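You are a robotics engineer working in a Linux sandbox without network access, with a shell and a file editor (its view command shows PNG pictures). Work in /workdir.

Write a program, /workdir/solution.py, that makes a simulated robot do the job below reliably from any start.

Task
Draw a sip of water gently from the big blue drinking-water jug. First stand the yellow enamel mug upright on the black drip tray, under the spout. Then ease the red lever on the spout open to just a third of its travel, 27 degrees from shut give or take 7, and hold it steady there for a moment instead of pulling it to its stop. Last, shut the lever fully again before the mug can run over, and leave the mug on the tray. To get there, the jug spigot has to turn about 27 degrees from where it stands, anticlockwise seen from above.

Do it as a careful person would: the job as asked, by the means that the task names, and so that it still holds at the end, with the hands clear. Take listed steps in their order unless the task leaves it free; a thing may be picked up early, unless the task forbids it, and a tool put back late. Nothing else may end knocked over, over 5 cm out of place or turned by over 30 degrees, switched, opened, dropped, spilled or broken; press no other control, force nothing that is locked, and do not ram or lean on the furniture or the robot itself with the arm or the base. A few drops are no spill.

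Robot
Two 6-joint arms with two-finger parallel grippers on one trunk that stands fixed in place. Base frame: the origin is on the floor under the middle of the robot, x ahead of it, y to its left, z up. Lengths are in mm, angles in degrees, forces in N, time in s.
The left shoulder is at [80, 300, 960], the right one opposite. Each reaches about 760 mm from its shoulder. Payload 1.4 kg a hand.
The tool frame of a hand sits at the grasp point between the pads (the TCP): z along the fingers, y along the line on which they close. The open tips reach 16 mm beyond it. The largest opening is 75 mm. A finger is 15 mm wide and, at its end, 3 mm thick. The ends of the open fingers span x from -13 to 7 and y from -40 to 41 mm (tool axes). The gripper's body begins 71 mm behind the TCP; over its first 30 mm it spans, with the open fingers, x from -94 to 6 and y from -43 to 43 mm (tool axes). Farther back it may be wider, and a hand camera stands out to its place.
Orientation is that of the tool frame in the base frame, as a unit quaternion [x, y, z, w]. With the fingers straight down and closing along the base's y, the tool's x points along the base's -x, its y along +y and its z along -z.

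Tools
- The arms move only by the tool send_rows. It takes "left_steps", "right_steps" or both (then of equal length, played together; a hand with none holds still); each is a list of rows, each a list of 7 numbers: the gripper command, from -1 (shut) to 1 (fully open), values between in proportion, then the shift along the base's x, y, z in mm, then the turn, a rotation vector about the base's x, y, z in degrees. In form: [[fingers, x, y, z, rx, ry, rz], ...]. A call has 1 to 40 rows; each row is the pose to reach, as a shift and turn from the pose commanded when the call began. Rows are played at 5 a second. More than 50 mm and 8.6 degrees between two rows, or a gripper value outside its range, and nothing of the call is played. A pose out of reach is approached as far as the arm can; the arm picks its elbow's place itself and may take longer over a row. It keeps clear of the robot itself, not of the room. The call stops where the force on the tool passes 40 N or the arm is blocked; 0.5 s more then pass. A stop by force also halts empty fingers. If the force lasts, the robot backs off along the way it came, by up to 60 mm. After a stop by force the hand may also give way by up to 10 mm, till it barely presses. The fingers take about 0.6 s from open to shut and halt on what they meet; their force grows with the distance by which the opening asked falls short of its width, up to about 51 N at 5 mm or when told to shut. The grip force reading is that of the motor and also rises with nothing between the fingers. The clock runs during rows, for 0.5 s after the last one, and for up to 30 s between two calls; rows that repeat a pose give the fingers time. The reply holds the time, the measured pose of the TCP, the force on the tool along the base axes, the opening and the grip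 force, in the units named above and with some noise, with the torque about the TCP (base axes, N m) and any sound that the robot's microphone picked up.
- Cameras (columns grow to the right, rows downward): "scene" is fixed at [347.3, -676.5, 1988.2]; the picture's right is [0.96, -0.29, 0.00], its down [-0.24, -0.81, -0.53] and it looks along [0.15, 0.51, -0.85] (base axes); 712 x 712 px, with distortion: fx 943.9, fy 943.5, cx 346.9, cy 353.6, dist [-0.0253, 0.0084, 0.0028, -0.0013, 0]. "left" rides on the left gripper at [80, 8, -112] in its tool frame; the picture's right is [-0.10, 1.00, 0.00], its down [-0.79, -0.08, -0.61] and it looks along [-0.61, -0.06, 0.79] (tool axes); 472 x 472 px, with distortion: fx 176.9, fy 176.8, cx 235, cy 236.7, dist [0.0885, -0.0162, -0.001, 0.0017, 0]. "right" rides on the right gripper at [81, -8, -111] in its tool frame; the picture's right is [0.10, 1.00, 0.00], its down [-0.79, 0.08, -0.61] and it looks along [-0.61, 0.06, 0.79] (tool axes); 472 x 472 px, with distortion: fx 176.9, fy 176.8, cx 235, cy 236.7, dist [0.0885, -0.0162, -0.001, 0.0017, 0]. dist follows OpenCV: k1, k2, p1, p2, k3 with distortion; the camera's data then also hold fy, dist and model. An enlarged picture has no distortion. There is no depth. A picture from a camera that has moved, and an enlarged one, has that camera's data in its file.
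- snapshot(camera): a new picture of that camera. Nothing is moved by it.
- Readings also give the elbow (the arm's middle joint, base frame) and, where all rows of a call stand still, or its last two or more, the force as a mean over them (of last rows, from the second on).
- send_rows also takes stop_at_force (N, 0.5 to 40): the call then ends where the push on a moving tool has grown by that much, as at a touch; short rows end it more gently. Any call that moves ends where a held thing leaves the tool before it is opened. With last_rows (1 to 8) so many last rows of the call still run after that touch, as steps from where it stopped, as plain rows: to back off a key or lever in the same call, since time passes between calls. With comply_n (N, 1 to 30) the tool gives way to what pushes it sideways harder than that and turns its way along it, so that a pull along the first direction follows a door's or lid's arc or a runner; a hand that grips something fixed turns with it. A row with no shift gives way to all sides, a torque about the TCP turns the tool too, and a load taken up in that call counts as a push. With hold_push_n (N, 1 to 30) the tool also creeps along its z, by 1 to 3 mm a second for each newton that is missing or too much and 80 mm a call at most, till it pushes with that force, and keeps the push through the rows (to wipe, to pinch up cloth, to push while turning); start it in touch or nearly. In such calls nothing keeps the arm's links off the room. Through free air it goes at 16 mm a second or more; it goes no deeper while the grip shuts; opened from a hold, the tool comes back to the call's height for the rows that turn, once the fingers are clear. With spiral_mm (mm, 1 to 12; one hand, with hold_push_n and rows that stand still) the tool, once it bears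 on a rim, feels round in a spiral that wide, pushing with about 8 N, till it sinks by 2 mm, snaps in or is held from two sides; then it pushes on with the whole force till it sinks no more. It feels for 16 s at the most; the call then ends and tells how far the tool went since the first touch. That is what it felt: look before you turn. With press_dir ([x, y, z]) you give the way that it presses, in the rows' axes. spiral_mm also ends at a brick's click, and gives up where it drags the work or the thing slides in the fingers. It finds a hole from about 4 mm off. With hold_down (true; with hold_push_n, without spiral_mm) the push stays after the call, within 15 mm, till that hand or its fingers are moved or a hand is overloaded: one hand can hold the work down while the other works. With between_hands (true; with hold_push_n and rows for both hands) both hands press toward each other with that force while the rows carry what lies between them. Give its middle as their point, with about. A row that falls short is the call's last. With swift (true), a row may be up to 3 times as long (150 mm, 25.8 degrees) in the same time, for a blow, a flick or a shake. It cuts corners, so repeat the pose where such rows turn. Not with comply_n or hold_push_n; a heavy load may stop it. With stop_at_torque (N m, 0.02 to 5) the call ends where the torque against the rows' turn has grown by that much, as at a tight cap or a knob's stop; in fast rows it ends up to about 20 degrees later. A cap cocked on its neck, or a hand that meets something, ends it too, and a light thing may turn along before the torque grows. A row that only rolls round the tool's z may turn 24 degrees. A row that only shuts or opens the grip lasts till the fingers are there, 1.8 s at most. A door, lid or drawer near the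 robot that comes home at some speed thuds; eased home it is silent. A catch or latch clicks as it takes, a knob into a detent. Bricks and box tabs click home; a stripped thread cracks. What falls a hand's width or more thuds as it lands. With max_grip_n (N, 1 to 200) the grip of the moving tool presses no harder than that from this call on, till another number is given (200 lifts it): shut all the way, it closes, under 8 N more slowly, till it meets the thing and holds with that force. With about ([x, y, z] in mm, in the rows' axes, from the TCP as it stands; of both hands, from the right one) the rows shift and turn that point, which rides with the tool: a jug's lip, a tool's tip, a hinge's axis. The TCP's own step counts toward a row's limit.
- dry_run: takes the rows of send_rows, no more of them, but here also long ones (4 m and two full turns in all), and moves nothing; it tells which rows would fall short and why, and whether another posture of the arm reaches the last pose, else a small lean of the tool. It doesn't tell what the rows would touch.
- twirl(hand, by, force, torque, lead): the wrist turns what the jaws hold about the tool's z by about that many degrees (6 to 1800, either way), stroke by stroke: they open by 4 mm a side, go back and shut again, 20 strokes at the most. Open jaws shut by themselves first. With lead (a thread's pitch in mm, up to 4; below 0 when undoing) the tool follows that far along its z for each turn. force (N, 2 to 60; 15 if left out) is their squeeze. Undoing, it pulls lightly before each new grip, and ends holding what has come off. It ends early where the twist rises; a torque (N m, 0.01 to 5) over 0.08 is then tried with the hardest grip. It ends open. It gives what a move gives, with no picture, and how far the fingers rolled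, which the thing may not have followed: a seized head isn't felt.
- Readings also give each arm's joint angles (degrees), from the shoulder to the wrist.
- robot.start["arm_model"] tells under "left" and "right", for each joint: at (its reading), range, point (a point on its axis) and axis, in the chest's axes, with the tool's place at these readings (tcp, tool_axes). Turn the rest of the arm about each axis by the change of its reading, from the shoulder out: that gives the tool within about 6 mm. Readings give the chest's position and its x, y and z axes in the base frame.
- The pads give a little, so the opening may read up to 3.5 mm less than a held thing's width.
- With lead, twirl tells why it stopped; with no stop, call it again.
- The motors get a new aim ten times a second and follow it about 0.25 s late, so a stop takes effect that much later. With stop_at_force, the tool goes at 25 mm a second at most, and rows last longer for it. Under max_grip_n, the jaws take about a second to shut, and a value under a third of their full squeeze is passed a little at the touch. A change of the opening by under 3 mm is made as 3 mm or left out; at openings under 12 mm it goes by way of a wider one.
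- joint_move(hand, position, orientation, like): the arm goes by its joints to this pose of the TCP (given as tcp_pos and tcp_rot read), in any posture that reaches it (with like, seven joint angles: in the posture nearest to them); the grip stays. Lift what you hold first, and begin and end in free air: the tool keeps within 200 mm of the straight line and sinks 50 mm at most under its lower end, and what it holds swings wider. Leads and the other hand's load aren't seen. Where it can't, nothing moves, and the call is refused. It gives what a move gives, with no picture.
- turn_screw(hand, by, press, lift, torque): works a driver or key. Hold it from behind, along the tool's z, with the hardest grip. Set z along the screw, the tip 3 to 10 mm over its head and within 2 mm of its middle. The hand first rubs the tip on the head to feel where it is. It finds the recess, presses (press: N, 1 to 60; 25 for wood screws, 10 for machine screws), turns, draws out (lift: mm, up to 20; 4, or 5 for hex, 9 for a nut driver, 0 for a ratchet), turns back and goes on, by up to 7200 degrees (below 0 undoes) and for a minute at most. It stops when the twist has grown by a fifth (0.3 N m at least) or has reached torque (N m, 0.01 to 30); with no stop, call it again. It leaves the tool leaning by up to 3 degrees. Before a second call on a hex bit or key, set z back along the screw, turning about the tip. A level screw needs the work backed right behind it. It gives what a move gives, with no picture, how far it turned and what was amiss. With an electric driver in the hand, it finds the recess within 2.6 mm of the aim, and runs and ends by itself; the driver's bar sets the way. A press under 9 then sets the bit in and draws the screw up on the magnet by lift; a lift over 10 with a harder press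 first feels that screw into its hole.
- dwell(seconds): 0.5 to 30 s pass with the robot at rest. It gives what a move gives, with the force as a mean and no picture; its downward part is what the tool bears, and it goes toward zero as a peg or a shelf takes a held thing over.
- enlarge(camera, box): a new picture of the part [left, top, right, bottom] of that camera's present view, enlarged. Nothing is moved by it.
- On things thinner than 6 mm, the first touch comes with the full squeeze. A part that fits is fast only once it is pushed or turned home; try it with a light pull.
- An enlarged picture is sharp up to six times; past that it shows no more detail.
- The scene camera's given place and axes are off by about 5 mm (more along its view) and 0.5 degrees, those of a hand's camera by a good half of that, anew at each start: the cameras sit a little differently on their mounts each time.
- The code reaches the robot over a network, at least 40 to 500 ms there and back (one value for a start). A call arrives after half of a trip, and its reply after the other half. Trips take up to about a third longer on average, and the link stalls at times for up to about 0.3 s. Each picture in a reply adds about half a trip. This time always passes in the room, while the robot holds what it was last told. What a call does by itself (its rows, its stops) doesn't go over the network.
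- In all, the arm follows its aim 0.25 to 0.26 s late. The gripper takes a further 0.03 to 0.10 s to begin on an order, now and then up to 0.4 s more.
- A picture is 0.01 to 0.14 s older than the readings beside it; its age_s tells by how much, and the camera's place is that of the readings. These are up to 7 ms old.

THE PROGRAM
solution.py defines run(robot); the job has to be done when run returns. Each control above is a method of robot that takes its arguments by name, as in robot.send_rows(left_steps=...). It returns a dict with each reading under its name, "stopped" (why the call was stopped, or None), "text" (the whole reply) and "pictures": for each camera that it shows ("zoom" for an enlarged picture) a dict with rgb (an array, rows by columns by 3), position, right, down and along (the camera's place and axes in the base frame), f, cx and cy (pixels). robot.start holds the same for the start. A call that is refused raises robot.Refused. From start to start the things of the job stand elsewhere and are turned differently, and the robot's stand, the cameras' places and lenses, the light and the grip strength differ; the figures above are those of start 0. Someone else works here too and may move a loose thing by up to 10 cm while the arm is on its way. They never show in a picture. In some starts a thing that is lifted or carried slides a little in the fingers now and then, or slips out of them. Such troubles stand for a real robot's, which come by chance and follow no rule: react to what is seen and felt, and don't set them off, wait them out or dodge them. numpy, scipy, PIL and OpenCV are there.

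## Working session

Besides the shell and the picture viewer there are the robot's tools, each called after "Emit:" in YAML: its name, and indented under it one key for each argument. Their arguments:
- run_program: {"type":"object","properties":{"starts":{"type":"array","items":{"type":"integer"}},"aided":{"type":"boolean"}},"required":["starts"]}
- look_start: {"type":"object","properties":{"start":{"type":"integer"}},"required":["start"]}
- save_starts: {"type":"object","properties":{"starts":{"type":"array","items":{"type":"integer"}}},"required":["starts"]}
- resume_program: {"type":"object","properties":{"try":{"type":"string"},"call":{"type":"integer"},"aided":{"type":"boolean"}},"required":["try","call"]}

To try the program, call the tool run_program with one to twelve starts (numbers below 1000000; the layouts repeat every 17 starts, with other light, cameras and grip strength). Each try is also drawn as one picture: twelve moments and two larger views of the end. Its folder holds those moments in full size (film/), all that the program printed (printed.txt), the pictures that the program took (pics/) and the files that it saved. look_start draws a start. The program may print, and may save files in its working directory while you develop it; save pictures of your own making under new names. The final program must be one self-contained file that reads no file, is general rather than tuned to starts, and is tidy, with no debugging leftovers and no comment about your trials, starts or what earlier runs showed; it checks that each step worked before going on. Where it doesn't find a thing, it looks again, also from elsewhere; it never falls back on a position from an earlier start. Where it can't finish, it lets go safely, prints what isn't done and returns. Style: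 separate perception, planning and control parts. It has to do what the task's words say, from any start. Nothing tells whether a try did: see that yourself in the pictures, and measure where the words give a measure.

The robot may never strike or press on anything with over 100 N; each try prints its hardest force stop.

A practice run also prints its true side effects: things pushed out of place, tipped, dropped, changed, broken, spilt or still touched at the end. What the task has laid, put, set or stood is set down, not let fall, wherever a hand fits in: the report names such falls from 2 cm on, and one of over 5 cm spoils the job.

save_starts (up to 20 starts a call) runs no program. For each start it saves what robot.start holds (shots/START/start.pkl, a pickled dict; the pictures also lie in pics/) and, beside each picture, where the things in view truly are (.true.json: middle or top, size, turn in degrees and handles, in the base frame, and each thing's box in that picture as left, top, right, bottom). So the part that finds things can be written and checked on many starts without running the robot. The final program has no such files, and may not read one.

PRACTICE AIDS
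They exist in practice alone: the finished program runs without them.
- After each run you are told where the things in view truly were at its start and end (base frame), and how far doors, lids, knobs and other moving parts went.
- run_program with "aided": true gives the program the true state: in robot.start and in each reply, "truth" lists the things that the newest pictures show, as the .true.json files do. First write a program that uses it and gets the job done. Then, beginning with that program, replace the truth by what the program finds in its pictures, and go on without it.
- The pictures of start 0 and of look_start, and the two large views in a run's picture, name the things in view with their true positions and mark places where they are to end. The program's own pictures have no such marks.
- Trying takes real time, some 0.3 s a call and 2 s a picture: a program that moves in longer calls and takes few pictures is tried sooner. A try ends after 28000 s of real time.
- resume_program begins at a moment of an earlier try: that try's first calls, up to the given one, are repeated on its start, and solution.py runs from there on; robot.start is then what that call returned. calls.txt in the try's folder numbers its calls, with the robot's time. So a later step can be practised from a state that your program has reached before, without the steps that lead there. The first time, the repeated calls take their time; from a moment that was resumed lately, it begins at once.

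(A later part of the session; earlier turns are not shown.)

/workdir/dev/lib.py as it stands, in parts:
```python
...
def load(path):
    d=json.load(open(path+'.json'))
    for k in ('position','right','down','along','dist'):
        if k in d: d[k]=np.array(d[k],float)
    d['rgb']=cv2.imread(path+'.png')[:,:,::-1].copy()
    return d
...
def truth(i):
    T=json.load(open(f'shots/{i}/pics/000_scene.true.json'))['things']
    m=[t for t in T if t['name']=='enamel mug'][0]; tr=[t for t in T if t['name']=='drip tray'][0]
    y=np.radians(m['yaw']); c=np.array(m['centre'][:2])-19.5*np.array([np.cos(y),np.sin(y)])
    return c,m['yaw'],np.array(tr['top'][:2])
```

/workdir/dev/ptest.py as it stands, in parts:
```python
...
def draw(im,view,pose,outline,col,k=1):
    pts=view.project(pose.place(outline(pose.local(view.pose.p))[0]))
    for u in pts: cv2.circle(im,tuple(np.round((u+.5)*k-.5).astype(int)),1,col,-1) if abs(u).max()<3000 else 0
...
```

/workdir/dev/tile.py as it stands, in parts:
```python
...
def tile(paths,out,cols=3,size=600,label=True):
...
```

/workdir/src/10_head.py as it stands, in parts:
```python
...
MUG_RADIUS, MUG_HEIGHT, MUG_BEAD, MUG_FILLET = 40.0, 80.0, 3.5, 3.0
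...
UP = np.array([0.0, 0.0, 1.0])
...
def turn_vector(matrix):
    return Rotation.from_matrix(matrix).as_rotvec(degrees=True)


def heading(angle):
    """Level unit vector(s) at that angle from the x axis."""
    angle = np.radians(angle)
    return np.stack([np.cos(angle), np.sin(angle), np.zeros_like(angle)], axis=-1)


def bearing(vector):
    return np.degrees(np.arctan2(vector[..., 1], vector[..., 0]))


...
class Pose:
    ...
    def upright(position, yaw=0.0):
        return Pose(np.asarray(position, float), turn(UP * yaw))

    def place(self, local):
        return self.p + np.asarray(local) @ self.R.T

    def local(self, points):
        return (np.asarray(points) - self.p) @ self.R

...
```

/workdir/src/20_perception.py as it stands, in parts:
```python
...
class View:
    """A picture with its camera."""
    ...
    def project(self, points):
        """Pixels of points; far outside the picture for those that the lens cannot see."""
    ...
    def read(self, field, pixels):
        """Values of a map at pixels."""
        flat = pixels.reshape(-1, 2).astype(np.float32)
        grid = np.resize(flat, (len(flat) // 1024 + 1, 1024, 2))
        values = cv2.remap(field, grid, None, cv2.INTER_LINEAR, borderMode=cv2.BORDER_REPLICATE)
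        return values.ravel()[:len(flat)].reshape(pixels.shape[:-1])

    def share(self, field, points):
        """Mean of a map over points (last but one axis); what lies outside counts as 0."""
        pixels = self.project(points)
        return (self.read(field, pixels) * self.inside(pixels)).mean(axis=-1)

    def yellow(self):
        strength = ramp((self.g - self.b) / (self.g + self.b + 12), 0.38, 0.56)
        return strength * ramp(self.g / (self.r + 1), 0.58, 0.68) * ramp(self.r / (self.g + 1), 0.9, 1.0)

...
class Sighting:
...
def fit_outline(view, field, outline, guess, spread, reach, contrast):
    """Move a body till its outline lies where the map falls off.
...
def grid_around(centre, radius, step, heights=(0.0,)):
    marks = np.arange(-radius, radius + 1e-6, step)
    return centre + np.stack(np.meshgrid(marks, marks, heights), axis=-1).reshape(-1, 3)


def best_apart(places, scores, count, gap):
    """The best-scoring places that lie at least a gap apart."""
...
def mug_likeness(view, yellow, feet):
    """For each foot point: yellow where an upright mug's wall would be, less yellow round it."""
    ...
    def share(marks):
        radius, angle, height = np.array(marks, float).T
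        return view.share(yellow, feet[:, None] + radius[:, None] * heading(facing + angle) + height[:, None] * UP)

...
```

```bash
cd /workdir; cat src/50_job.py; cat dev/logwrap.py dev/sum.py dev/pic.py dev/ptest.py dev/tile.py
```

```text
# ----------------------------------------------------------------------------
# The job
# ----------------------------------------------------------------------------
PARK_ANGLES = (35.0, 65.0)
LOOKOUTS = ((-25.0, 300.0, 1010.0, 30.0), (-25.0, 280.0, 1230.0, 58.0))     # see Arm.aside
RELAY_SPOTS = np.array([(-160.0, 60.0, 0.0), (-160.0, 0.0, 0.0), (-160.0, -60.0, 0.0),
                        (-160.0, 150.0, 0.0), (-160.0, -150.0, 0.0)])       # in the site's frame
TRAY_PLAY = TRAY_HALF - MUG_RADIUS - 8.0    # how far from the tray's middle the mug stands flat on it
RIM_OPENING, LEVER_OPENING = 34.0, 50.0
RIM_FORCE, LEVER_FORCE = 200.0, 35.0
LEVER_SLACK = 1.0                           # by which the lever trails the hand that turns it
HOLD_SECONDS = 3.0
ROUNDS, MOST_OPENINGS = 30, 2


@dataclass
class Mug:
    foot: np.ndarray        # in the site's frame, on the table's level
    handle: np.ndarray      # evidence for each of HANDLE_YAWS

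    @property
    def handle_yaw(self):
        return HANDLE_YAWS[self.handle.argmax()]


def lowest(mug):
    """Height of the lowest point of a leaning mug."""
    return mug.p[2] - (MUG_RADIUS - MUG_FILLET) * np.sin(np.radians(mug.lean))


class Job:
    def __init__(self, robot):
        self.robot = robot
        self.hands = [Hand(robot, name) for name in ("right", "left")]
        self.site = None            # as first seen, with the lever shut
        self.tray = None            # its pose in the site's frame
        self.mug = None             # None while it has to be looked for
        self.lever_angle = 0.0
        self.placings = 0
        self.openings = 0
        self.sipped = False

    # -- The order of work ---------------------------------------------------

    def work(self):
        for _ in range(ROUNDS):
            try:
                if abs(self.lever_angle) > 2.5:
                    self.work_lever(sip=False)
                elif self.mug is None:
                    self.survey()
                elif self.sipped or self.openings >= MOST_OPENINGS:
                    return
                elif not self.under_spout(self.mug.foot):
                    self.move_mug()
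                else:
                    self.work_lever(sip=True)
            except (Setback, self.robot.Refused) as setback:
                print("Setback:", setback)
        with suppress(Setback, self.robot.Refused):
            self.park(self.hands)

    def undone(self):
        """What is not done, or not seen to be."""
        steps = (("the mug does not stand under the spout", self.mug and self.under_spout(self.mug.foot)),
                 ("the lever has not been held at a third of its travel", self.sipped),
                 ("the lever is not shut", abs(self.lever_angle) <= 2.5))
        return [words for words, done in steps if not done]

    def park(self, hands, angle=PARK_ANGLES[0]):
        for hand in hands:
            if hand.pose.p[2] < TABLE_Z + TRANSIT_HEIGHT + 20.0:
                hand.move(hand.pose.shifted(UP * 60.0), BRISK, 15.0)
            hand.travel(hand.arm.aside(angle), self.site, tolerance=25.0)

    # -- Looking round -------------------------------------------------------

    def scene(self):
        return View(self.robot.snapshot(camera="scene")["pictures"]["scene"])

    def views(self):
        """Views of the table from one place after another."""
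        for angle in PARK_ANGLES:
            self.park(self.hands, angle)
            yield self.scene()
        for hand in self.hands:
            for lookout in LOOKOUTS:
                hand.travel(hand.arm.aside(*lookout), self.site)
                yield hand.view()
            self.park([hand])

    def survey(self):
        """Find the lever, and the tray and the mug in the frame that it gives."""
        for view in self.views():
            lever = find_lever(view)
            if lever:
                self.site = self.site or site_of(lever.pose, lever.pose.yaw)
                self.lever_angle = wrap(lever.pose.yaw - self.site.yaw) if self.openings else 0.0
            if self.site:
                site = site_of(lever.pose, self.site.yaw) if lever else self.site
                tray = find_tray(view, site)
                self.tray = site.inverse() @ tray.pose if tray else self.tray
                self.mug = self.spot_mug(view, site) if self.tray else None
            if self.mug:
                return
        raise Setback("the lever, the tray or the mug is not to be seen")

    @staticmethod
    def spot_mug(view, site):
        seen = find_mug(view, grid_around(site.p + UP * TRAY_FLOOR / 2, 450.0, 10.0), (15, 15, 0, 0, 0, 0))
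        return seen and Mug(level(site.local(seen.pose.p)), handle_evidence(view, seen.pose))

    def off_tray_middle(self, foot):
        return np.abs(self.tray.local(foot)[:2]).max()

    def stands_flat(self, foot):
        return not TRAY_PLAY < self.off_tray_middle(foot) < TRAY_HALF + MUG_RADIUS + 5.0

    def floor_under(self, foot):
        if not self.stands_flat(foot):
            return TRAY_RIM
        return TRAY_FLOOR if self.off_tray_middle(foot) <= TRAY_PLAY else 0.0

    def spot(self):
        """The place on the tray that is nearest under the spout."""
        play = TRAY_PLAY - 8.0
        return level(self.tray.place(np.clip(self.tray.local(np.zeros(3)), -play, play)))

    def under_spout(self, foot):
        near_enough = 13.0 if self.placings < 2 and not self.openings else 20.0
        return np.linalg.norm(foot) < near_enough and self.off_tray_middle(foot) <= TRAY_PLAY + 3.0

    # -- The mug -------------------------------------------------------------

    def plan_transfer(self, hand, foot, handle_yaw, goal):
        site = hand.site or self.site
        foot, goal = (site.place(place + UP * self.floor_under(place)) for place in (foot, goal))
        return Planner(hand.arm, site).transfer(foot, handle_yaw, goal)

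    def choose_transfer(self):
        """Hand, way and goal: the spot under the spout, or one from where another hand can go on."""
        able = [hand for hand in self.hands if np.isfinite(Planner(hand.arm, self.site).lever_strain([]))]
        relays = (spot for spot in RELAY_SPOTS if np.linalg.norm(spot - self.mug.foot) > 40.0)
        for goal in (self.spot(), *relays):
            ways = [(hand, self.plan_transfer(hand, self.mug.foot, self.mug.handle_yaw, goal)) for hand in able]
            ways = [(hand, way) for hand, way in ways if way]
            if ways:
                hand, way = min(ways, key=lambda option: option[1].cost + (0.0 if option[0].site else 3.0))
                return hand, way, goal
        raise Setback("no hand can take the mug to the tray")

    def move_mug(self):
        hand, way, goal = self.choose_transfer()
        self.park([other for other in self.hands if other is not hand])
        if hand.site is None:
            lever = self.meet_lever(hand)
            hand.move(backed(lever_grip(lever), LEVER_APPROACH[0]), BRISK, 10.0)
        mug = self.meet_mug(hand, way)
        table = mug.p[2] - self.floor_under(self.mug.foot)
        stations = way.stations(mug.p, level(hand.site.place(goal)) + UP * (table + self.floor_under(goal)), table)
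        self.mug = None
        try:
            hand.grip(0.0, max_grip_n=RIM_FORCE)
            self.carry_mug(hand, way, mug, stations, table)
        finally:
            self.leave_mug(hand)

    def see_mug(self, hand, expected, radius, flat):
        """The mug's pose and the view of it, as this hand's camera shows it."""
        view = hand.view()
        feet = grid_around(expected, radius, 8.0, heights=(-24.0, -12.0, 0.0, 12.0, 24.0))
        seen = find_mug(view, feet, (12, 12, 12, 4, 4, 0))
        if seen is None:
            raise Setback("the hand's camera does not show the mug")
        handle = handle_evidence(view, seen.pose)
        return (hand.calibrate_skew(seen.pose) if flat else seen.pose), handle

    def meet_mug(self, hand, way):
        """Bring the open fingers astride the mug's rim, looking at each step; gives the mug's pose."""
        known, self.mug = self.mug, None
        flat = self.stands_flat(known.foot)
        mug = Pose.upright(hand.site.place(known.foot + UP * self.floor_under(known.foot)))
        outside = backed(way.grip(mug, way.pick_azimuth), *RIM_APPROACH[0])
        hand.travel(outside, self.site, RIM_OPENING)
        try:
            for step, (back, up) in enumerate((*RIM_APPROACH[1:], (0.0, 0.0), (0.0, 0.0))):
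                expected = mug
                mug, handle = self.see_mug(hand, expected.p, 120.0, flat)
                foot = level(hand.site.local(mug.p))
                if np.linalg.norm(level(mug.p - expected.p)) > (28.0 if step == 0 else 15.0):
                    self.mug = Mug(foot, handle)
                    raise Setback("the mug is not where it was expected")
                known = Mug(known.foot, known.handle / 2 + handle)
                if step == 0 and abs(wrap(known.handle_yaw - way.pick_azimuth - 90.0 * way.side)) < HANDLE_GAP - 8.0:
                    self.mug = known
                    raise Setback("the handle is in the fingers' way")
                hand.move(backed(way.grip(mug, way.pick_azimuth), back, up), tolerance=4.0 if up else 2.5)
        except Setback:
            hand.move(Pose(hand.pose.p + UP * min(30.0, outside.p[2] - hand.pose.p[2]), outside.R), tolerance=6.0)
            hand.move(outside, BRISK, 8.0)
            raise
        if np.linalg.norm(known.foot) < GATE:
            hand.site = hand.site.shifted(level(mug.p - hand.site.place(known.foot)))
        self.mug = known
        return mug

    def check_hold(self, hand, held):
        """The mug's pose in the hand, seen anew."""
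        if not 1.0 < hand.width < 16.0:
            raise Setback("the fingers do not hold the mug's wall")
        view = hand.view()
        seen = fit_mug(view, hand.pose @ held, (6, 6, 6, 5, 5, 0), 10.0)
        if seen is None:
            feet = grid_around(hand.pose.place(held.p), 24.0, 6.0, heights=(-24.0, -12.0, 0.0))
            seen = find_mug(view, feet, (10, 10, 10, 10, 10, 0))
        return hand.pose.inverse() @ seen.pose if seen else held

    def carry_mug(self, hand, way, mug, stations, table):
        """Take the gripped mug low over the table to its goal and set it down there."""
        held = self.check_hold(hand, hand.pose.inverse() @ mug)
        try:
            for station, azimuth in stations:
                axes = tool_axes(azimuth, way.tilt)
                hanging = Pose(np.zeros(3), axes) @ held
                place = station - UP * lowest(hanging) - level(hanging.p)
                hand.move(Pose(place, axes), tolerance=4.0)
                held = self.check_hold(hand, held)
                if (hand.pose @ held).lean > 25.0:
                    raise Setback("the mug is sliding out of the fingers")
            self.placings += 1
        finally:
            if hand.width > 1.0:
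                floor = self.floor_under(level(hand.site.local(hand.pose.place(held.p))))
                self.set_down(hand, held, table + floor)

    @staticmethod
    def set_down(hand, held, floor):
        """Lower the mug till the hand sinks no more."""
        start, stalls = hand.pose, 0
        for _ in range(16):
            before = hand.pose
            gap = lowest(before @ held) - floor
            below = Pose(level(start.p) + UP * (before.p[2] - max(5.0, gap / 2)), start.R)
            hand.follow(before, straight_line(before, below, *GENTLE))
            gap = lowest(hand.pose @ held) - floor
            stalls = stalls + 1 if gap < -3.0 or (gap < 6.0 and before.p[2] - hand.pose.p[2] < 2.0) else 0
            if stalls == 3:
                return

    @staticmethod
    def leave_mug(hand):
        """Open the fingers and draw them out over the rim."""
        hand.grip(RIM_OPENING - 4.0)
        start = hand.pose
        for back, up in ((0.0, 11.0), *RIM_APPROACH[::-1]):
            hand.move(backed(start, back, up), tolerance=4.0 + back / 8.0, tries=6)

    # -- The lever -----------------------------------------------------------

    @staticmethod
    def see_lever(hand, expected, radius):
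        for _ in range(2):
            seen = find_lever_ahead(hand.view(expected.place(LEVER_MIDDLE)), expected, radius)
            if seen:
                lever = hand.calibrate_skew(seen.pose)
                return Pose.upright(lever.p, lever.yaw)
            radius += 15.0
        raise Setback("the hand's camera does not show the lever")

    def meet_lever(self, hand):
        """Bring the open fingers up to the lever's end; gives the lever's pose as this hand has it."""
        lever = lever_of(hand.site or self.site)
        lever = lever.swung(lever.p, self.lever_angle)
        hand.travel(backed(lever_grip(lever), LEVER_APPROACH[0]), self.site, LEVER_OPENING)
        if hand.site is None:
            hand.calibrate_camera()
        lever = self.see_lever(hand, lever, 45.0)
        hand.move(backed(lever_grip(lever), LEVER_APPROACH[1]), tolerance=4.0)
        lever = self.see_lever(hand, lever, 12.0)
        hand.site = site_of(lever, self.site.yaw)
        return lever

    def work_lever(self, sip):
        """Take the lever and shut it; for a sip, hold it open first."""
        angles = (-5.0, 0.0, self.lever_angle, SIP_ANGLE + 5.0)
        hand = min(self.hands, key=lambda hand: Planner(hand.arm, self.site).lever_strain(angles))
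        self.park([other for other in self.hands if other is not hand])
        self.mug = None
        lever = self.meet_lever(hand)
        try:
            for _ in range(3):
                hand.move(lever_grip(lever), tolerance=2.5, tries=3)
                lever = self.see_lever(hand, lever, 6.0)
                if hand.miss(lever_grip(lever)) < 3.5:
                    break
            mug = self.spot_mug(self.scene(), self.site)
            if sip and mug and np.linalg.norm(mug.foot) > 25.0:
                raise Setback("the mug is no longer under the spout")
            self.turn_lever(hand, lever, sip)
        finally:
            hand.grip(LEVER_OPENING)
            hand.move(backed(hand.pose, LEVER_APPROACH[0]), tolerance=8.0)

    def turn_lever(self, hand, lever, sip):
        shut = lever.yaw - self.lever_angle
        hand.grip(0.0, max_grip_n=LEVER_FORCE)
        if not 11.0 < hand.width < 22.0:
            raise Setback("the fingers do not hold the lever")
        try:
            if sip:
                self.openings += 1
                self.lever_angle = SIP_ANGLE
                self.swing(hand, lever.p, shut + SIP_ANGLE - 6.0, 4.0, 1)
                self.swing(hand, lever.p, shut + SIP_ANGLE + LEVER_SLACK, 1.5, 4)
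                hand.hold_still(HOLD_SECONDS)
                self.sipped = abs(azimuth_of(hand.pose) - shut - LEVER_SLACK - SIP_ANGLE) < 4.0
        finally:
            self.swing(hand, lever.p, shut - 4.0, 3.0, 3)
            self.lever_angle = max(azimuth_of(hand.pose) - shut, 0.0)

    @staticmethod
    def swing(hand, pivot, azimuth, tolerance, tries):
        """Turn the hand slowly about the lever's pivot."""
        for _ in range(tries):
            start, angle = hand.pose, azimuth - azimuth_of(hand.pose)
            if abs(angle) < tolerance:
                return
            parts = eased(int(np.ceil(1.5 * abs(angle) / GENTLE[1])))
            hand.follow(start, [start.swung(pivot, part * angle) for part in parts])


def run(robot):
    job = Job(robot)
    job.work()
    undone = job.undone()
    print("Not done: " + "; ".join(undone) + "." if undone else "Done: a sip is in the mug and the lever is shut.")


# ---- dev only ----
import traceback as _tb
np.set_printoptions(precision=1, suppress=True, linewidth=200)
_LOG = open("log.txt", "w")
def _log(*a): print(*a, file=_LOG, flush=True)
class _Logged:
    def __init__(s, robot): s._r = robot; s.start = robot.start; s.Refused = robot.Refused; s.n = 0
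    def __getattr__(s, name):
        f = getattr(s._r, name)
        def call(**kw):
            r = f(**kw); s.n += 1
            who = [fr.name for fr in _tb.extract_stack() if fr.name not in ("call", "follow", "run", "work", "<module>", "w")][-3:]
            o = f"{s.n:3d} {name:9s} {'>'.join(who):42s}"
            for side in ("left", "right"):
                if side + "_steps" in kw:
                    rows = kw[side + "_steps"]; R = Rotation.from_quat(r[side + "_tcp_rot"]).as_matrix()
                    o += f" t{r['clock']:.1f} {side[0]} n{len(rows)} d{np.array(rows[-1][1:4])} p{np.array(r[side+'_tcp_pos'])} az{bearing(R[:,1])-90:.1f} tilt{np.degrees(np.arccos(-R[2,2])):.1f} roll{np.degrees(np.arcsin(R[2,1])):.1f} w{r[side+'_width']} F{np.array(r[side+'_ft_force'])}"
            for t in r.get("truth", []):
                if t["name"] == "enamel mug": o += f" | MUG {np.array(t['centre'])-19.5*heading(t['yaw'])} y{t['yaw']:.0f} t{t['tilt']} z{t['foot_top_z'][0]}"
                if t["name"] == "jug spigot": o += f" | LEV {t.get('now')}"
            for k in r:
                if "reach" in k or "short" in k or "sound" in k or "heard" in k: o += f" !!{k}: {r[k]}"
            if r["stopped"]: o += " !!STOP " + str(r["stopped"])
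            _log(o); return r
        return call
def _fmt(x):
    if isinstance(x, Sighting): return f"{_fmt(x.pose)} s{x.support:.2f}"
    if isinstance(x, Pose): return f"{x.p} rv{turn_vector(x.R)}"
    if isinstance(x, Mug): return f"foot{x.foot} h{x.handle_yaw}"
    if isinstance(x, Hand): return x.name
    if isinstance(x, tuple): return " ".join(map(_fmt, x))
    if isinstance(x, np.ndarray) and x.size > 9: return f"arg{HANDLE_YAWS[x.argmax()]}"
    return str(x)
def _wrap(owner, name, extra=None):
    f = owner[name] if isinstance(owner, dict) else owner.__dict__[name]
    static = isinstance(f, staticmethod); g = f.__func__ if static else f
    def w(*a, **k):
        out = g(*a, **k); _log("      ", name, _fmt(out), extra(out, *a) if extra else ""); return out
    if isinstance(owner, dict): owner[name] = w
    else: setattr(owner, name, staticmethod(w) if static else w)
for _n in ("find_lever", "find_lever_ahead", "find_fingers", "find_tray", "find_mug"): _wrap(globals(), _n)
_wrap(Job, "choose_transfer"); _wrap(Job, "spot_mug")
_wrap(Job, "see_mug", lambda o, j, h, *a: f"skew{turn_vector(h.skew)}")
_wrap(Job, "check_hold", lambda o, j, h, *a: f"world {(h.pose @ o).p} lean {(h.pose @ o).lean:.1f}")
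_run = run
def run(robot):
    _run(_Logged(robot))
import sys,re,glob,numpy as np
def nums(s): return [float(x) for x in re.findall(r'-?\d+\.?\d*(?:e-?\d+)?',s)]
for d in sorted(sum((glob.glob(f'runs/{a}*') for a in sys.argv[1:]),[])):
    L=open(d+'/log.txt').read().splitlines(); print('==',d, open(d+'/printed.txt').read().strip().replace('\n',' / ')[:400])
    mug=None; w=None; holds=[]; lev=[]; zs=[]; last=None
    for l in L:
        m=re.search(r'MUG (\[.*?\]) y(-?\d+) t(\d+) z([\d.]+)',l)
        if m:
            new=(nums(m[1]),int(m[2]),int(m[3]),float(m[4]))
            if mug and np.linalg.norm(np.subtract(new[0],mug[0]))>4 and not re.search('carry_mug|set_down',l): print('  mug moved',l[:3],l[14:56].strip(),mug[0],'->',new)
            mug=new
            if 'carry_mug>move' in l: zs.append(round(mug[0][2]-840))
        m=re.search(r' w([\d.]+) ',l); w=float(m[1]) if m else w
        s=l.strip()
        if '!!' in l: print('  ',l[:56],l[l.index('!!'):][:200])
        if s.startswith('choose'): print('  ',re.sub(r'np.float64|Transfer|choose_transfer','',s)[:150])
        if s.startswith('spot_mug'): print('  ',s,'true',mug)
        if s.startswith('see_mug'): print('  ',re.sub(' +',' ',s))
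        if s.startswith('check_hold'): holds.append((w,round(nums(s)[-1]),mug and mug[2]))
        if 'leave_mug>grip' in l: print('   holds (w,lean,true)',holds,'z',zs); holds=[]; zs=[]
        if re.match(r'find_\w+ None',s): print('  ',last[:56],s)
        if re.search('swing|turn_lever',l):
            m=re.search(r'LEV (\S+)',l); a=re.search(r' az(\S+)',l); f=re.search(r'F\[(.*?)\]',l); lev.append((a and a[1],m and m[1],f and round(np.linalg.norm(nums(f[1])))))
        if l[:3].strip().isdigit(): last=l
    print('   lever (az,true,F)',' '.join(f'{a}/{b}/{c}' for a,b,c in lev),'calls',last[:3])
import glob
def pic(run,call):
    """path (no extension) of the picture taken at a logged call"""
    calls=[int(l[:3]) for l in open(f'runs/{run}/log.txt') if l[4:12] in ('snapshot','enlarge ')]
    files=[f for f in sorted(glob.glob(f'runs/{run}/pics/*.png')) if '/000_' not in f]
    return files[calls.index(call)][:-4]
import sys,time; sys.path.insert(0,'dev')
from lib import truth, load
import pickle, json
from scipy.optimize import least_squares
exec(open('src/10_head.py').read()+open('src/20_perception.py').read())
np.set_printoptions(precision=1,suppress=True,linewidth=160)
def draw(im,view,pose,outline,col,k=1):
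    pts=view.project(pose.place(outline(pose.local(view.pose.p))[0]))
    for u in pts: cv2.circle(im,tuple(np.round((u+.5)*k-.5).astype(int)),1,col,-1) if abs(u).max()<3000 else 0
if __name__=='__main__':
  for i in range(57):
    s=pickle.load(open(f'shots/{i}/start.pkl','rb')); v=View(s['pictures']['scene']); m,y,t=truth(i); t0=time.time()
    L=find_lever(v); out=f'{i:2d} '
    if L is None: print(i,'NO LEVER'); continue
    off=L.pose.p[:2]-t-[10,0]; out+=f'lever {off} yaw {L.pose.yaw:5.1f} s {L.support:.2f} |'
    sp=Pose.upright(level(L.pose.place(SPOUT_OFFSET))+UP*TABLE_Z,L.pose.yaw)
    T=find_tray(v,sp); out+=(f' tray {T.pose.p[:2]-t-off} {T.pose.yaw:4.1f} s {T.support:.2f} |' if T else ' NO TRAY |')
    M=find_mug(v,grid_around(np.array([500,0,800.]),450,10),(15,15,0,0,0,0))
    if M:
        e=handle_evidence(v,M.pose); out+=f' mug {M.pose.p[:2]-m-off} s {M.support:.2f} handle {wrap(HANDLE_YAWS[e.argmax()]-y):4.0f} {e.max():.1f}'
    else: out+=' NO MUG'
    print(out,f'{time.time()-t0:.1f}s')
import sys, cv2, numpy as np
def tile(paths,out,cols=3,size=600,label=True):
    ims=[]
    for p in paths:
        im=cv2.imread(p) if isinstance(p,str) else p
        im=cv2.resize(im,(size,int(size*im.shape[0]/im.shape[1])),interpolation=cv2.INTER_AREA if im.shape[1]>size else cv2.INTER_CUBIC)
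        if label and isinstance(p,str): cv2.putText(im,p.split('/')[-1],(5,18),0,0.55,(0,255,255),2)
        ims.append(im)
    h=max(i.shape[0] for i in ims)
    ims=[np.pad(i,((0,h-i.shape[0]),(0,0),(0,0))) for i in ims]
    while len(ims)%cols: ims.append(np.zeros_like(ims[0]))
    cv2.imwrite(out,np.vstack([np.hstack(ims[k:k+cols]) for k in range(0,len(ims),cols)]))
if __name__=='__main__':
    tile(sys.argv[4:],sys.argv[1],int(sys.argv[2]),int(sys.argv[3]))
```

```bash
cd /workdir; cat dev/lib.py; grep -n "" runs/007_start2/log.txt | sed -n 20,52p | cut -c1-260
```

```text
import numpy as np, cv2, json, pickle
from scipy.spatial.transform import Rotation as Rot
np.set_printoptions(precision=1,suppress=True,linewidth=160)
def load(path):
    d=json.load(open(path+'.json'))
    for k in ('position','right','down','along','dist'):
        if k in d: d[k]=np.array(d[k],float)
    d['rgb']=cv2.imread(path+'.png')[:,:,::-1].copy()
    return d
class Cam:
    def __init__(s,p):
        s.c=np.array(p['position'],float); s.R=np.array([p['right'],p['down'],p['along']],float)
        s.K=np.array([[p['f'],0,p['cx']],[0,p.get('fy',p['f']),p['cy']],[0,0,1.]]); s.d=np.array(p.get('dist',np.zeros(5)),float)
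    def proj(s,P):
        Q=(np.atleast_2d(P)-s.c)@s.R.T
        return cv2.projectPoints(Q.astype(float),np.zeros(3),np.zeros(3),s.K,s.d)[0][:,0]
    def rays(s,uv):
        n=cv2.undistortPoints(np.atleast_2d(uv).astype(float)[:,None],s.K,s.d)[:,0]
        return np.c_[n,np.ones(len(n))]@s.R
    def plane(s,uv,axis,val):
        r=s.rays(uv); t=(val-s.c[axis])/r[:,axis]; return s.c+r*t[:,None]
def tool(az, tilt):
    return Rot.from_euler('yz',[-tilt,az],degrees=True).as_matrix()@np.diag([-1.,1,-1])
class Arm:
    def __init__(s,start,side):
        m=start['arm_model'][side]; use=[i for i,a in enumerate(m['axis']) if np.linalg.norm(a)>.5]; s.use=use
        ch=np.array(start['chest position'])
        s.q0=np.array(m['at'])[use]; s.lim=np.array(m['range'])[use]; s.pt=np.array(m['point'])[use]+ch
        s.ax=np.array(m['axis'])[use]; s.ax/=np.linalg.norm(s.ax,axis=1)[:,None]
        s.p0=np.array(m['tcp'])+ch; s.R0=Rot.from_matrix(np.array(m['tool_axes']).T).as_matrix()
    def frames(s,q):
        q=np.atleast_2d(q); n=len(q); R=np.tile(np.eye(3),(n,1,1)); t=np.zeros((n,3)); out=[]
        for j in range(6):
            Rj=Rot.from_rotvec(np.radians(q[:,j]-s.q0[j])[:,None]*s.ax[j]).as_matrix()
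            t=t+np.einsum('nij,nj->ni',R,s.pt[j]-Rj@s.pt[j]); R=R@Rj; out.append((R,t))
        return out
    def fk(s,q):
        R,t=s.frames(q)[-1]; return R@s.p0+t,R@s.R0
    def ik(s,P,Rg,q=None,it=30):
        P=np.atleast_2d(P); Rg=Rg.reshape(-1,3,3); q=np.tile(s.q0 if q is None else q,(len(P),1)) if q is None or np.ndim(q)==1 else q.copy()
        for _ in range(it):
            F=s.frames(q); R,t=F[-1]; p=R@s.p0+t
            e=np.c_[P-p,200*Rot.from_matrix(Rg@(R@s.R0).transpose(0,2,1)).as_rotvec()]
            J=np.zeros((len(P),6,6))
            for j,(Rj,tj) in enumerate(F):
                a=Rj@s.ax[j]; J[:,:3,j]=np.cross(a,p-(Rj@s.pt[j]+tj)); J[:,3:,j]=200*a
            dq=np.degrees(np.linalg.solve(J.transpose(0,2,1)@J+100*np.eye(6),np.einsum('nij,ni->nj',J,e)[...,None])[...,0])
            dq*=np.minimum(1,25/np.abs(dq).max(1).clip(1e-9))[:,None]
            q=np.clip(q+dq,s.lim[:,0],s.lim[:,1])
        return q,np.linalg.norm(e,axis=1)
def truth(i):
    T=json.load(open(f'shots/{i}/pics/000_scene.true.json'))['things']
    m=[t for t in T if t['name']=='enamel mug'][0]; tr=[t for t in T if t['name']=='drip tray'][0]
    y=np.radians(m['yaw']); c=np.array(m['centre'][:2])-19.5*np.array([np.cos(y),np.sin(y)])
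    return c,m['yaw'],np.array(tr['top'][:2])
20: 12 send_rows _run_code>move_mug>move                    t20.4 r n1 d[-4.5 -2.1 15.3] p[ 574.6   33.5 1043.4] az-0.3 tilt80.2 roll1.3 w50.0 F[ 3.9  3.2 -0.5] | MUG [508.  115.6 840. ] y128 t0 z800.0 | LEV 0.0
21: 13 send_rows move_mug>meet_mug>travel                   t29.2 r n40 d[-50.8 -23.1  20.1] p[ 522.6    7.9 1075.8] az30.2 tilt82.6 roll-4.1 w34.0 F[0.1 0.  2.2] | MUG [508.  115.6 840. ] y128 t0 z800.0 | LEV 0.0
22: 14 send_rows move_mug>meet_mug>travel                   t32.0 r n11 d[ -53.7   21.6 -131.4] p[469.7  31.7 945.8] az38.8 tilt68.8 roll1.2 w34.0 F[-0.7 -1.7  1.2] | MUG [508.  115.6 840. ] y128 t0 z800.0 | LEV 0.0
23: 15 send_rows meet_mug>travel>move                       t32.8 r n1 d[  0.2   0.6 -13.5] p[468.4  33.6 931.1] az40.0 tilt67.8 roll1.7 w34.0 F[-0.6 -0.1  3.3] | MUG [508.  115.6 840. ] y128 t0 z800.0 | LEV 0.0
24: 16 snapshot  meet_mug>see_mug>view                      | MUG [508.  115.6 840. ] y128 t0 z800.0 | LEV 0.0
25:       find_mug [508.9 114.2 795.7] rv[0.4 1.2 0. ] s0.98 
26:       see_mug [510.9 113.6 796. ] rv[0.1 0.4 0. ] arg-152.0 skew[ 0.5 -0.7 -1.8]
27: 17 send_rows move_mug>meet_mug>move                     t35.4 r n9 d[ 52.2  38.2 -31.3] p[517.6  71.8 900.1] az40.1 tilt67.5 roll1.8 w34.0 F[-6.8 -5.4  1.1] | MUG [508.  115.6 840. ] y128 t0 z800.0 | LEV 0.0
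28: 18 snapshot  meet_mug>see_mug>view                      | MUG [508.  115.6 840. ] y128 t0 z800.0 | LEV 0.0
29:       find_mug [511.9 112.4 798. ] rv[ 0.5 -0.1  0. ] s0.96 
30:       see_mug [511.7 111.9 797.8] rv[ 0.1 -0.   0. ] arg-140.0 skew[ 0.5 -0.4 -1.9]
31: 19 send_rows move_mug>meet_mug>move                     t37.1 r n5 d[ 21.6  13.2 -24.7] p[539.5  83.7 872.9] az39.9 tilt66.8 roll1.8 w34.0 F[-4.1 -3.7  1.6] | MUG [508.  115.6 840. ] y128 t0 z800.0 | LEV 0.0
32: 20 send_rows move_mug>meet_mug>move                     t38.0 r n1 d[-0.4  1.4  2.9] p[539.7  84.6 874.2] az39.8 tilt67.1 roll1.9 w34.0 F[-2.2 -1.1  1.7] | MUG [508.  115.6 840. ] y128 t0 z800.0 | LEV 0.0
33: 21 snapshot  meet_mug>see_mug>view                      | MUG [508.  115.6 840. ] y128 t0 z800.0 | LEV 0.0
34:       find_mug None 
35: 22 send_rows move_mug>meet_mug>move                     t39.6 r n4 d[ 0.  0. 30.] p[539.5  84.7 891.1] az39.9 tilt66.8 roll2.0 w34.0 F[ 3.9  3.7 -3.4] | MUG [508.  115.6 840. ] y128 t0 z800.0 | LEV 0.0
36: 23 send_rows move_mug>meet_mug>move                     t40.6 r n2 d[-0.2 -0.6 13.4] p[539.8  85.7 906.4] az39.9 tilt67.9 roll2.0 w34.0 F[ 5.5  3.5 -1.8] | MUG [508.  115.6 840. ] y128 t0 z800.0 | LEV 0.0
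37: 24 send_rows move_mug>meet_mug>move                     t42.2 r n5 d[-69.9 -53.4  25.9] p[471.4  31.9 936.2] az40.0 tilt67.4 roll2.1 w34.0 F[ 4.3  2.5 -1.4] | MUG [508.  115.6 840. ] y128 t0 z800.0 | LEV 0.0
38: 25 send_rows views>park>travel                          t51.1 r n40 d[ -98.9 -538.7  246. ] p[ 371.5 -505.4 1191.8] az-38.8 tilt75.2 roll-1.4 w75.0 F[-0.8  1.6 -2.6] | MUG [508.  115.6 840. ] y128 t0 z800.0 | LEV 0.0
39: 26 send_rows views>park>travel                          t54.1 r n12 d[ -29.9   23.  -162.5] p[ 343.8 -484.4 1031. ] az-36.1 tilt51.4 roll1.4 w75.0 F[0.7 0.6 0.8] | MUG [508.  115.6 840. ] y128 t0 z800.0 | LEV 0.0
40: 27 snapshot  survey>views>scene                         | MUG [508.  115.6 840. ] y128 t0 z800.0 | LEV 0.0
41:       find_lever [ 682.2   45.5 1048. ] rv[ 0.   0.  -0.9] s1.00 
42:       find_tray [670.7  46.2 800. ] rv[ 0.   0.  -0.6] s0.92 
43:       find_mug [502.2 124.4 802. ] rv[0. 0. 0.] s0.82 
44:       spot_mug foot[-171.2   76.2    0. ] h128.0 
45:       choose_transfer right Transfer(cost=np.float64(4.168939402164621), side=-1, tilt=68.0, pick_azimuth=np.float64(40.0), place_azimuth=np.float64(30.0)) [ 0. -0.  0.] 
46: 28 send_rows move_mug>meet_mug>travel                   t63.9 r n40 d[201.3 453.6  36.7] p[ 542.9  -32.1 1068.7] az26.3 tilt80.9 roll-0.3 w34.4 F[1.9 0.5 3.9] | MUG [508.  115.6 840. ] y128 t0 z800.0 | LEV 0.0
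47: 29 send_rows move_mug>meet_mug>travel                   t66.8 r n12 d[ -75.    62.7 -135.4] p[470.6  31.8 933.9] az39.3 tilt67.2 roll2.0 w34.4 F[ 0.9 -0.1  3.1] | MUG [508.  115.6 840. ] y128 t0 z800.0 | LEV 0.0
48: 30 snapshot  meet_mug>see_mug>view                      | MUG [508.  115.6 840. ] y128 t0 z800.0 | LEV 0.0
49:       find_mug [509.3 114.5 794.5] rv[-0.5  1.   0. ] s0.99 
50:       see_mug [511.1 115.3 795.5] rv[-0.1  0.3 -0. ] arg-148.0 skew[ 0.6 -1.2 -2.1]
51: 31 send_rows move_mug>meet_mug>move                     t69.6 r n10 d[ 50.2  42.1 -34.6] p[518.4  74.4 896.4] az40.2 tilt66.7 roll2.4 w34.4 F[-4.8 -3.5  1.1] | MUG [508.  115.6 840. ] y128 t0 z800.0 | LEV 0.0
52: 32 snapshot  meet_mug>see_mug>view                      | MUG [508.  115.6 840. ] y128 t0 z800.0 | LEV 0.0
```

```bash
cd /workdir; cat > dev/x.py <<'E'
import sys; sys.path.insert(0,'dev')
from ptest import *; from pic import pic; from tile import tile
ims=[]
for run,call,foot in (('007_start2',21,(512,112,798)),('007_start4',19,None),('007_start16',22,None),('007_start16',39,None)):
    p=pic(run,call); v=View(load(p))
    if foot is None:
        L=open(f'runs/{run}/log.txt').read().splitlines(); i=[k for k,l in enumerate(L) if l.startswith(f'{call:3d} ')][0]
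        import re
        s=[l for l in L[:i] if 'see_mug [' in l][-1]; foot=[float(x) for x in re.findall(r'-?\d+\.?\d*',s)[:3]]
    foot=np.array(foot,float)
    feet=grid_around(foot,120,8.,heights=(-24,-12,0,12,24.))
    lk=mug_likeness(v,v.yellow(),feet); print(run,call,lk.max(),best_apart(feet,lk,4,40.))
    im=cv2.resize(v.rgb[:,:,::-1],None,fx=1.6,fy=1.6)
    for g in [foot]+best_apart(feet,lk,4,40.):
        seen=fit_outline(v,v.g-v.b,mug_outline,Pose.upright(g),(12,12,12,4,4,0),12.,14.)
        pose=seen.pose
        front = MUG_RADIUS * heading(bearing(pose.local(v.pose.p)) + np.linspace(-55, 55, 15))
        wall = pose.place(np.vstack([front + UP * h for h in (10, 25, 40, 55)]))
        bead = v.read(v.r, v.project(pose.place(front + UP * (MUG_HEIGHT - MUG_BEAD / 2))))
        print('   ',g,pose.p,turn_vector(pose.R),round(seen.support,2),np.median(bead),np.median(v.read(v.r, v.project(wall))),v.share(v.yellow(), wall),'eye',pose.local(v.pose.p))
        if g is foot: draw(im,v,pose,mug_outline,(0,0,255),1.6)
    ims+=[im,cv2.cvtColor((v.yellow()*255).astype(np.uint8),cv2.COLOR_GRAY2BGR)]
tile(ims,'dev/t.png',4,480)
E
python3 dev/x.py
```

```text
007_start2 21 0.79015946 [array([536., 152., 774.]), array([536., 192., 774.]), array([512., 120., 774.]), array([576., 184., 774.])]
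    [512. 112. 798.] [512.4 117.2 799.5] [-0.2  0.5  0. ] 0.79 71.626045 191.00748 0.6243677 eye [ -71.8 -124.1   43.4]
    [536. 152. 774.] [534.5 141.9 787.6] [ 3.6 -0.8  0. ] 0.57 227.0924 186.60593 0.9312014 eye [ -92.6 -144.8   66.9]
    [536. 192. 774.] [529.  185.8 774.6] [1.6 0.3 0. ] 0.37 225.90923 192.54897 0.91684586 eye [ -88.4 -190.7   74. ]
    [512. 120. 774.] [513.1 121.1 772.9] [1.7 0.2 0. ] 0.3 220.8601 143.63531 0.45269245 eye [ -72.3 -125.8   74.4]
    [576. 184. 774.] [573.2 180.8 766.7] [3.  0.6 0. ] 0.41 202.83253 182.20331 0.98369944 eye [-133.  -183.3   85.6]
007_start4 19 0.8528973 [array([278.3, 115.7, 799.1]), array([262.3, 163.7, 787.1]), array([302.3, 155.7, 787.1]), array([270.3,  75.7, 811.1])]
    [278.3  75.7 811.1] [276.8  82.2 814.2] [3.5 0.9 0. ] 0.75 45.47663 117.36415 0.69208163 eye [ -15.5 -138.6   46.2]
    [278.3 115.7 799.1] [271.3 113.4 803.4] [1.7 0.4 0. ] 0.31 162.48442 120.432495 0.95847875 eye [  -9.6 -170.8   53.8]
    [262.3 163.7 787.1] [262.5 161.4 787.5] [0.5 0.2 0. ] 0.31 148.88188 122.50162 0.9933735 eye [  -0.7 -219.8   66.6]
    [302.3 155.7 787.1] [302.5 154.9 787. ] [2.1 3.4 0. ] 0.25 132.3505 104.94316 0.9628333 eye [ -44.5 -211.4   70.2]
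    [270.3  75.7 811.1] [276.9  82.3 814.2] [3.5 0.9 0. ] 0.74 45.50671 117.30268 0.69200075 eye [ -15.5 -138.6   46.3]
007_start16 22 0.8133363 [array([545.2, 207.4, 776.2]), array([513.2, 183.4, 776.2]), array([585.2, 215.4, 776.2]), array([561.2, 247.4, 776.2])]
    [497.2 175.4 800.2] [501.3 178.1 805.2] [ 0.1 -1.5  0. ] 0.78 36.92172 126.0446 0.59743464 eye [-109.6  -83.4   45.4]
    [545.2 207.4 776.2] [538.2 208.7 781.2] [-1.7  3.1  0. ] 0.26 135.471 122.43927 0.9833323 eye [-150.9 -115.7   54.9]
    [513.2 183.4 776.2] [505.  179.7 773.6] [ 0.5 -1.3  0. ] 0.3 131.37347 98.76755 0.44557828 eye [-112.6  -84.4   77.4]
    [585.2 215.4 776.2] [584.4 209.2 770.7] [ 0.2 -0.4  0. ] 0.33 130.06009 118.114365 0.99624026 eye [-193.3 -114.2   78.8]
    [561.2 247.4 776.2] [554.6 246.  770.9] [ 0.4 -1.4  0. ] 0.27 131.38373 121.963104 0.8778581 eye [-162.  -150.8   81.9]
007_start16 39 0.827546 [array([527.7, 214.8, 774.7]), array([503.7, 182.8, 774.7]), array([559.7, 238.8, 774.7]), array([527.7, 262.8, 774.7])]
    [495.7 174.8 798.7] [500.4 174.1 802.1] [-0.9 -1.5  0. ] 0.73 31.710087 113.862976 0.5917827 eye [ -71.5 -120.8   44.5]
    [527.7 214.8 774.7] [529.4 203.9 786.1] [-0.3 -3.1  0. ] 0.4 129.03745 108.63292 0.96302146 eye [ -98.2 -150.2   64.9]
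    [503.7 182.8 774.7] [502.6 177.8 770.7] [-0.3 -1.9  0. ] 0.29 124.04796 99.8311 0.4641197 eye [ -72.3 -124.3   77.5]
    [559.7 238.8 774.7] [559.1 231.4 769. ] [-1.  -1.9  0. ] 0.32 119.5078 103.17378 0.99050546 eye [-128.7 -178.7   78.8]
    [527.7 262.8 774.7] [523.2 259.9 770.1] [ 1.2 -2.3  0. ] 0.4 125.7787 112.54448 0.911547 eye [ -92.2 -204.3   84.3]
```

View /workdir/dev/t.png

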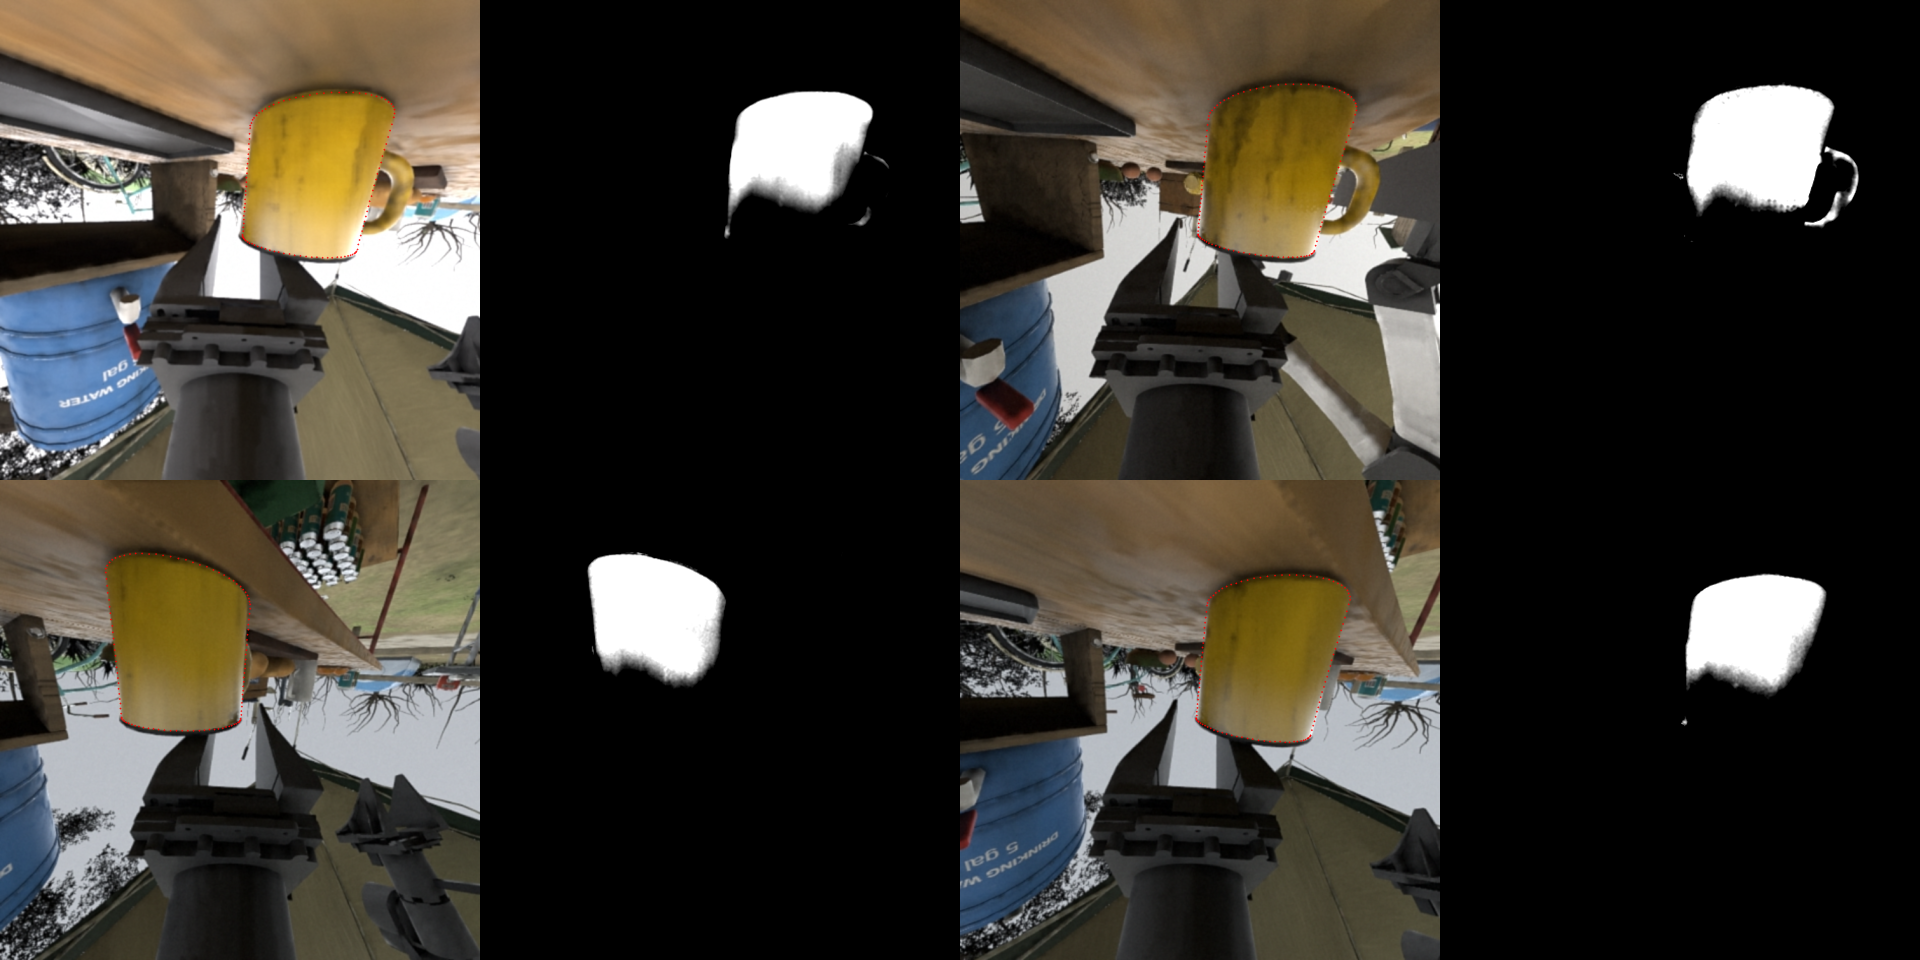

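```bash
cd /workdir; cat > dev/x.py <<'E'
import sys; sys.path.insert(0,'dev')
from ptest import *; from pic import pic; from tile import tile
import glob
# camera place relative to site for all layouts
for i in range(57):
    s=pickle.load(open(f'shots/{i}/start.pkl','rb')); v=View(s['pictures']['scene']); m,y,t=truth(i)
    d=v.pose.p-np.r_[t,800]; 
    if i<34 : print(i,d.round(), 'mug',(m-t).round(),round(y), end=' | ' if i%2==0 else '\n')
ims=[]
for run in ('006_start0','006_start3','007_start4','007_start5','007_start9','007_start13','007_start16'):
    L=open(f'runs/{run}/log.txt').read().splitlines(); i=int(run.split('start')[1]); m,y,t=truth(i)
    calls=[int(l[:3]) for l in L if 'scene' in l[:60] and 'snapshot' in l]
    for c in ([calls[-2],calls[-1]] if i in (0,9,16) else [calls[-1]]):
        v=View(load(pic(run,c))); u=v.project(np.r_[t,860]).astype(int)
        ims.append(v.rgb[max(u[1]-90,0):u[1]+90,max(u[0]-90,0):u[0]+90,::-1].copy())
tile(ims,'dev/t.png',5,380)
E
python3 dev/x.py
```

```text
0 [-378. -616. 1188.] mug [-144.  203.] -74 | 1 [ -66. -661.  683.] mug [-158.  135.] -121
2 [-483. -913. 1499.] mug [-167.   76.] 128 | 3 [-169.  659.  692.] mug [-55. 176.] 106
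4 [-441. -615. 1202.] mug [-190.   82.] 156 | 5 [-160.  556.  890.] mug [-40. 186.] -105
6 [-395. -431.  894.] mug [-172.   74.] 151 | 7 [-406. -525.  833.] mug [-196.   66.] 158
8 [-125. -679.  697.] mug [-221.   81.] 97 | 9 [-592. -441.  758.] mug [-163.  147.] -5
10 [-537. -446.  835.] mug [-190.   96.] 153 | 11 [-475. -599.  719.] mug [-182.  183.] -64
12 [ -62. -662.  686.] mug [-175.  161.] 126 | 13 [302. 570. 734.] mug [-86. 211.] 1
14 [-469. -590.  742.] mug [-205.  183.] -167 | 15 [-219. -596.  751.] mug [-101.  164.] 80
16 [ -70. -557.  842.] mug [-237.  189.] 89 | 17 [-502. -724. 1058.] mug [-144.  203.] -74
18 [-568. -670. 1098.] mug [-158.  135.] -121 | 19 [-494. -469.  854.] mug [-167.   76.] 128
20 [-387.  413.  890.] mug [-55. 176.] 106 | 21 [-542.  433.  852.] mug [-190.   82.] 156
22 [-515.  481.  812.] mug [-40. 186.] -105 | 23 [284. 506. 696.] mug [-172.   74.] 151
24 [-665. -646. 1094.] mug [-196.   66.] 158 | 25 [-541. -362.  902.] mug [-221.   81.] 97
26 [  56. -517.  812.] mug [-163.  147.] -5 | 27 [ -15. -595.  770.] mug [-190.   96.] 153
28 [-402. -520.  835.] mug [-182.  183.] -64 | 29 [-550. -410.  834.] mug [-175.  161.] 126
30 [-574. -530. 1155.] mug [-86. 211.] 1 | 31 [ 139. -587.  704.] mug [-205.  183.] -167
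32 [-501. -826. 1494.] mug [-101.  164.] 80 | 33 [-638. -760. 1036.] mug [-237.  189.] 89
```

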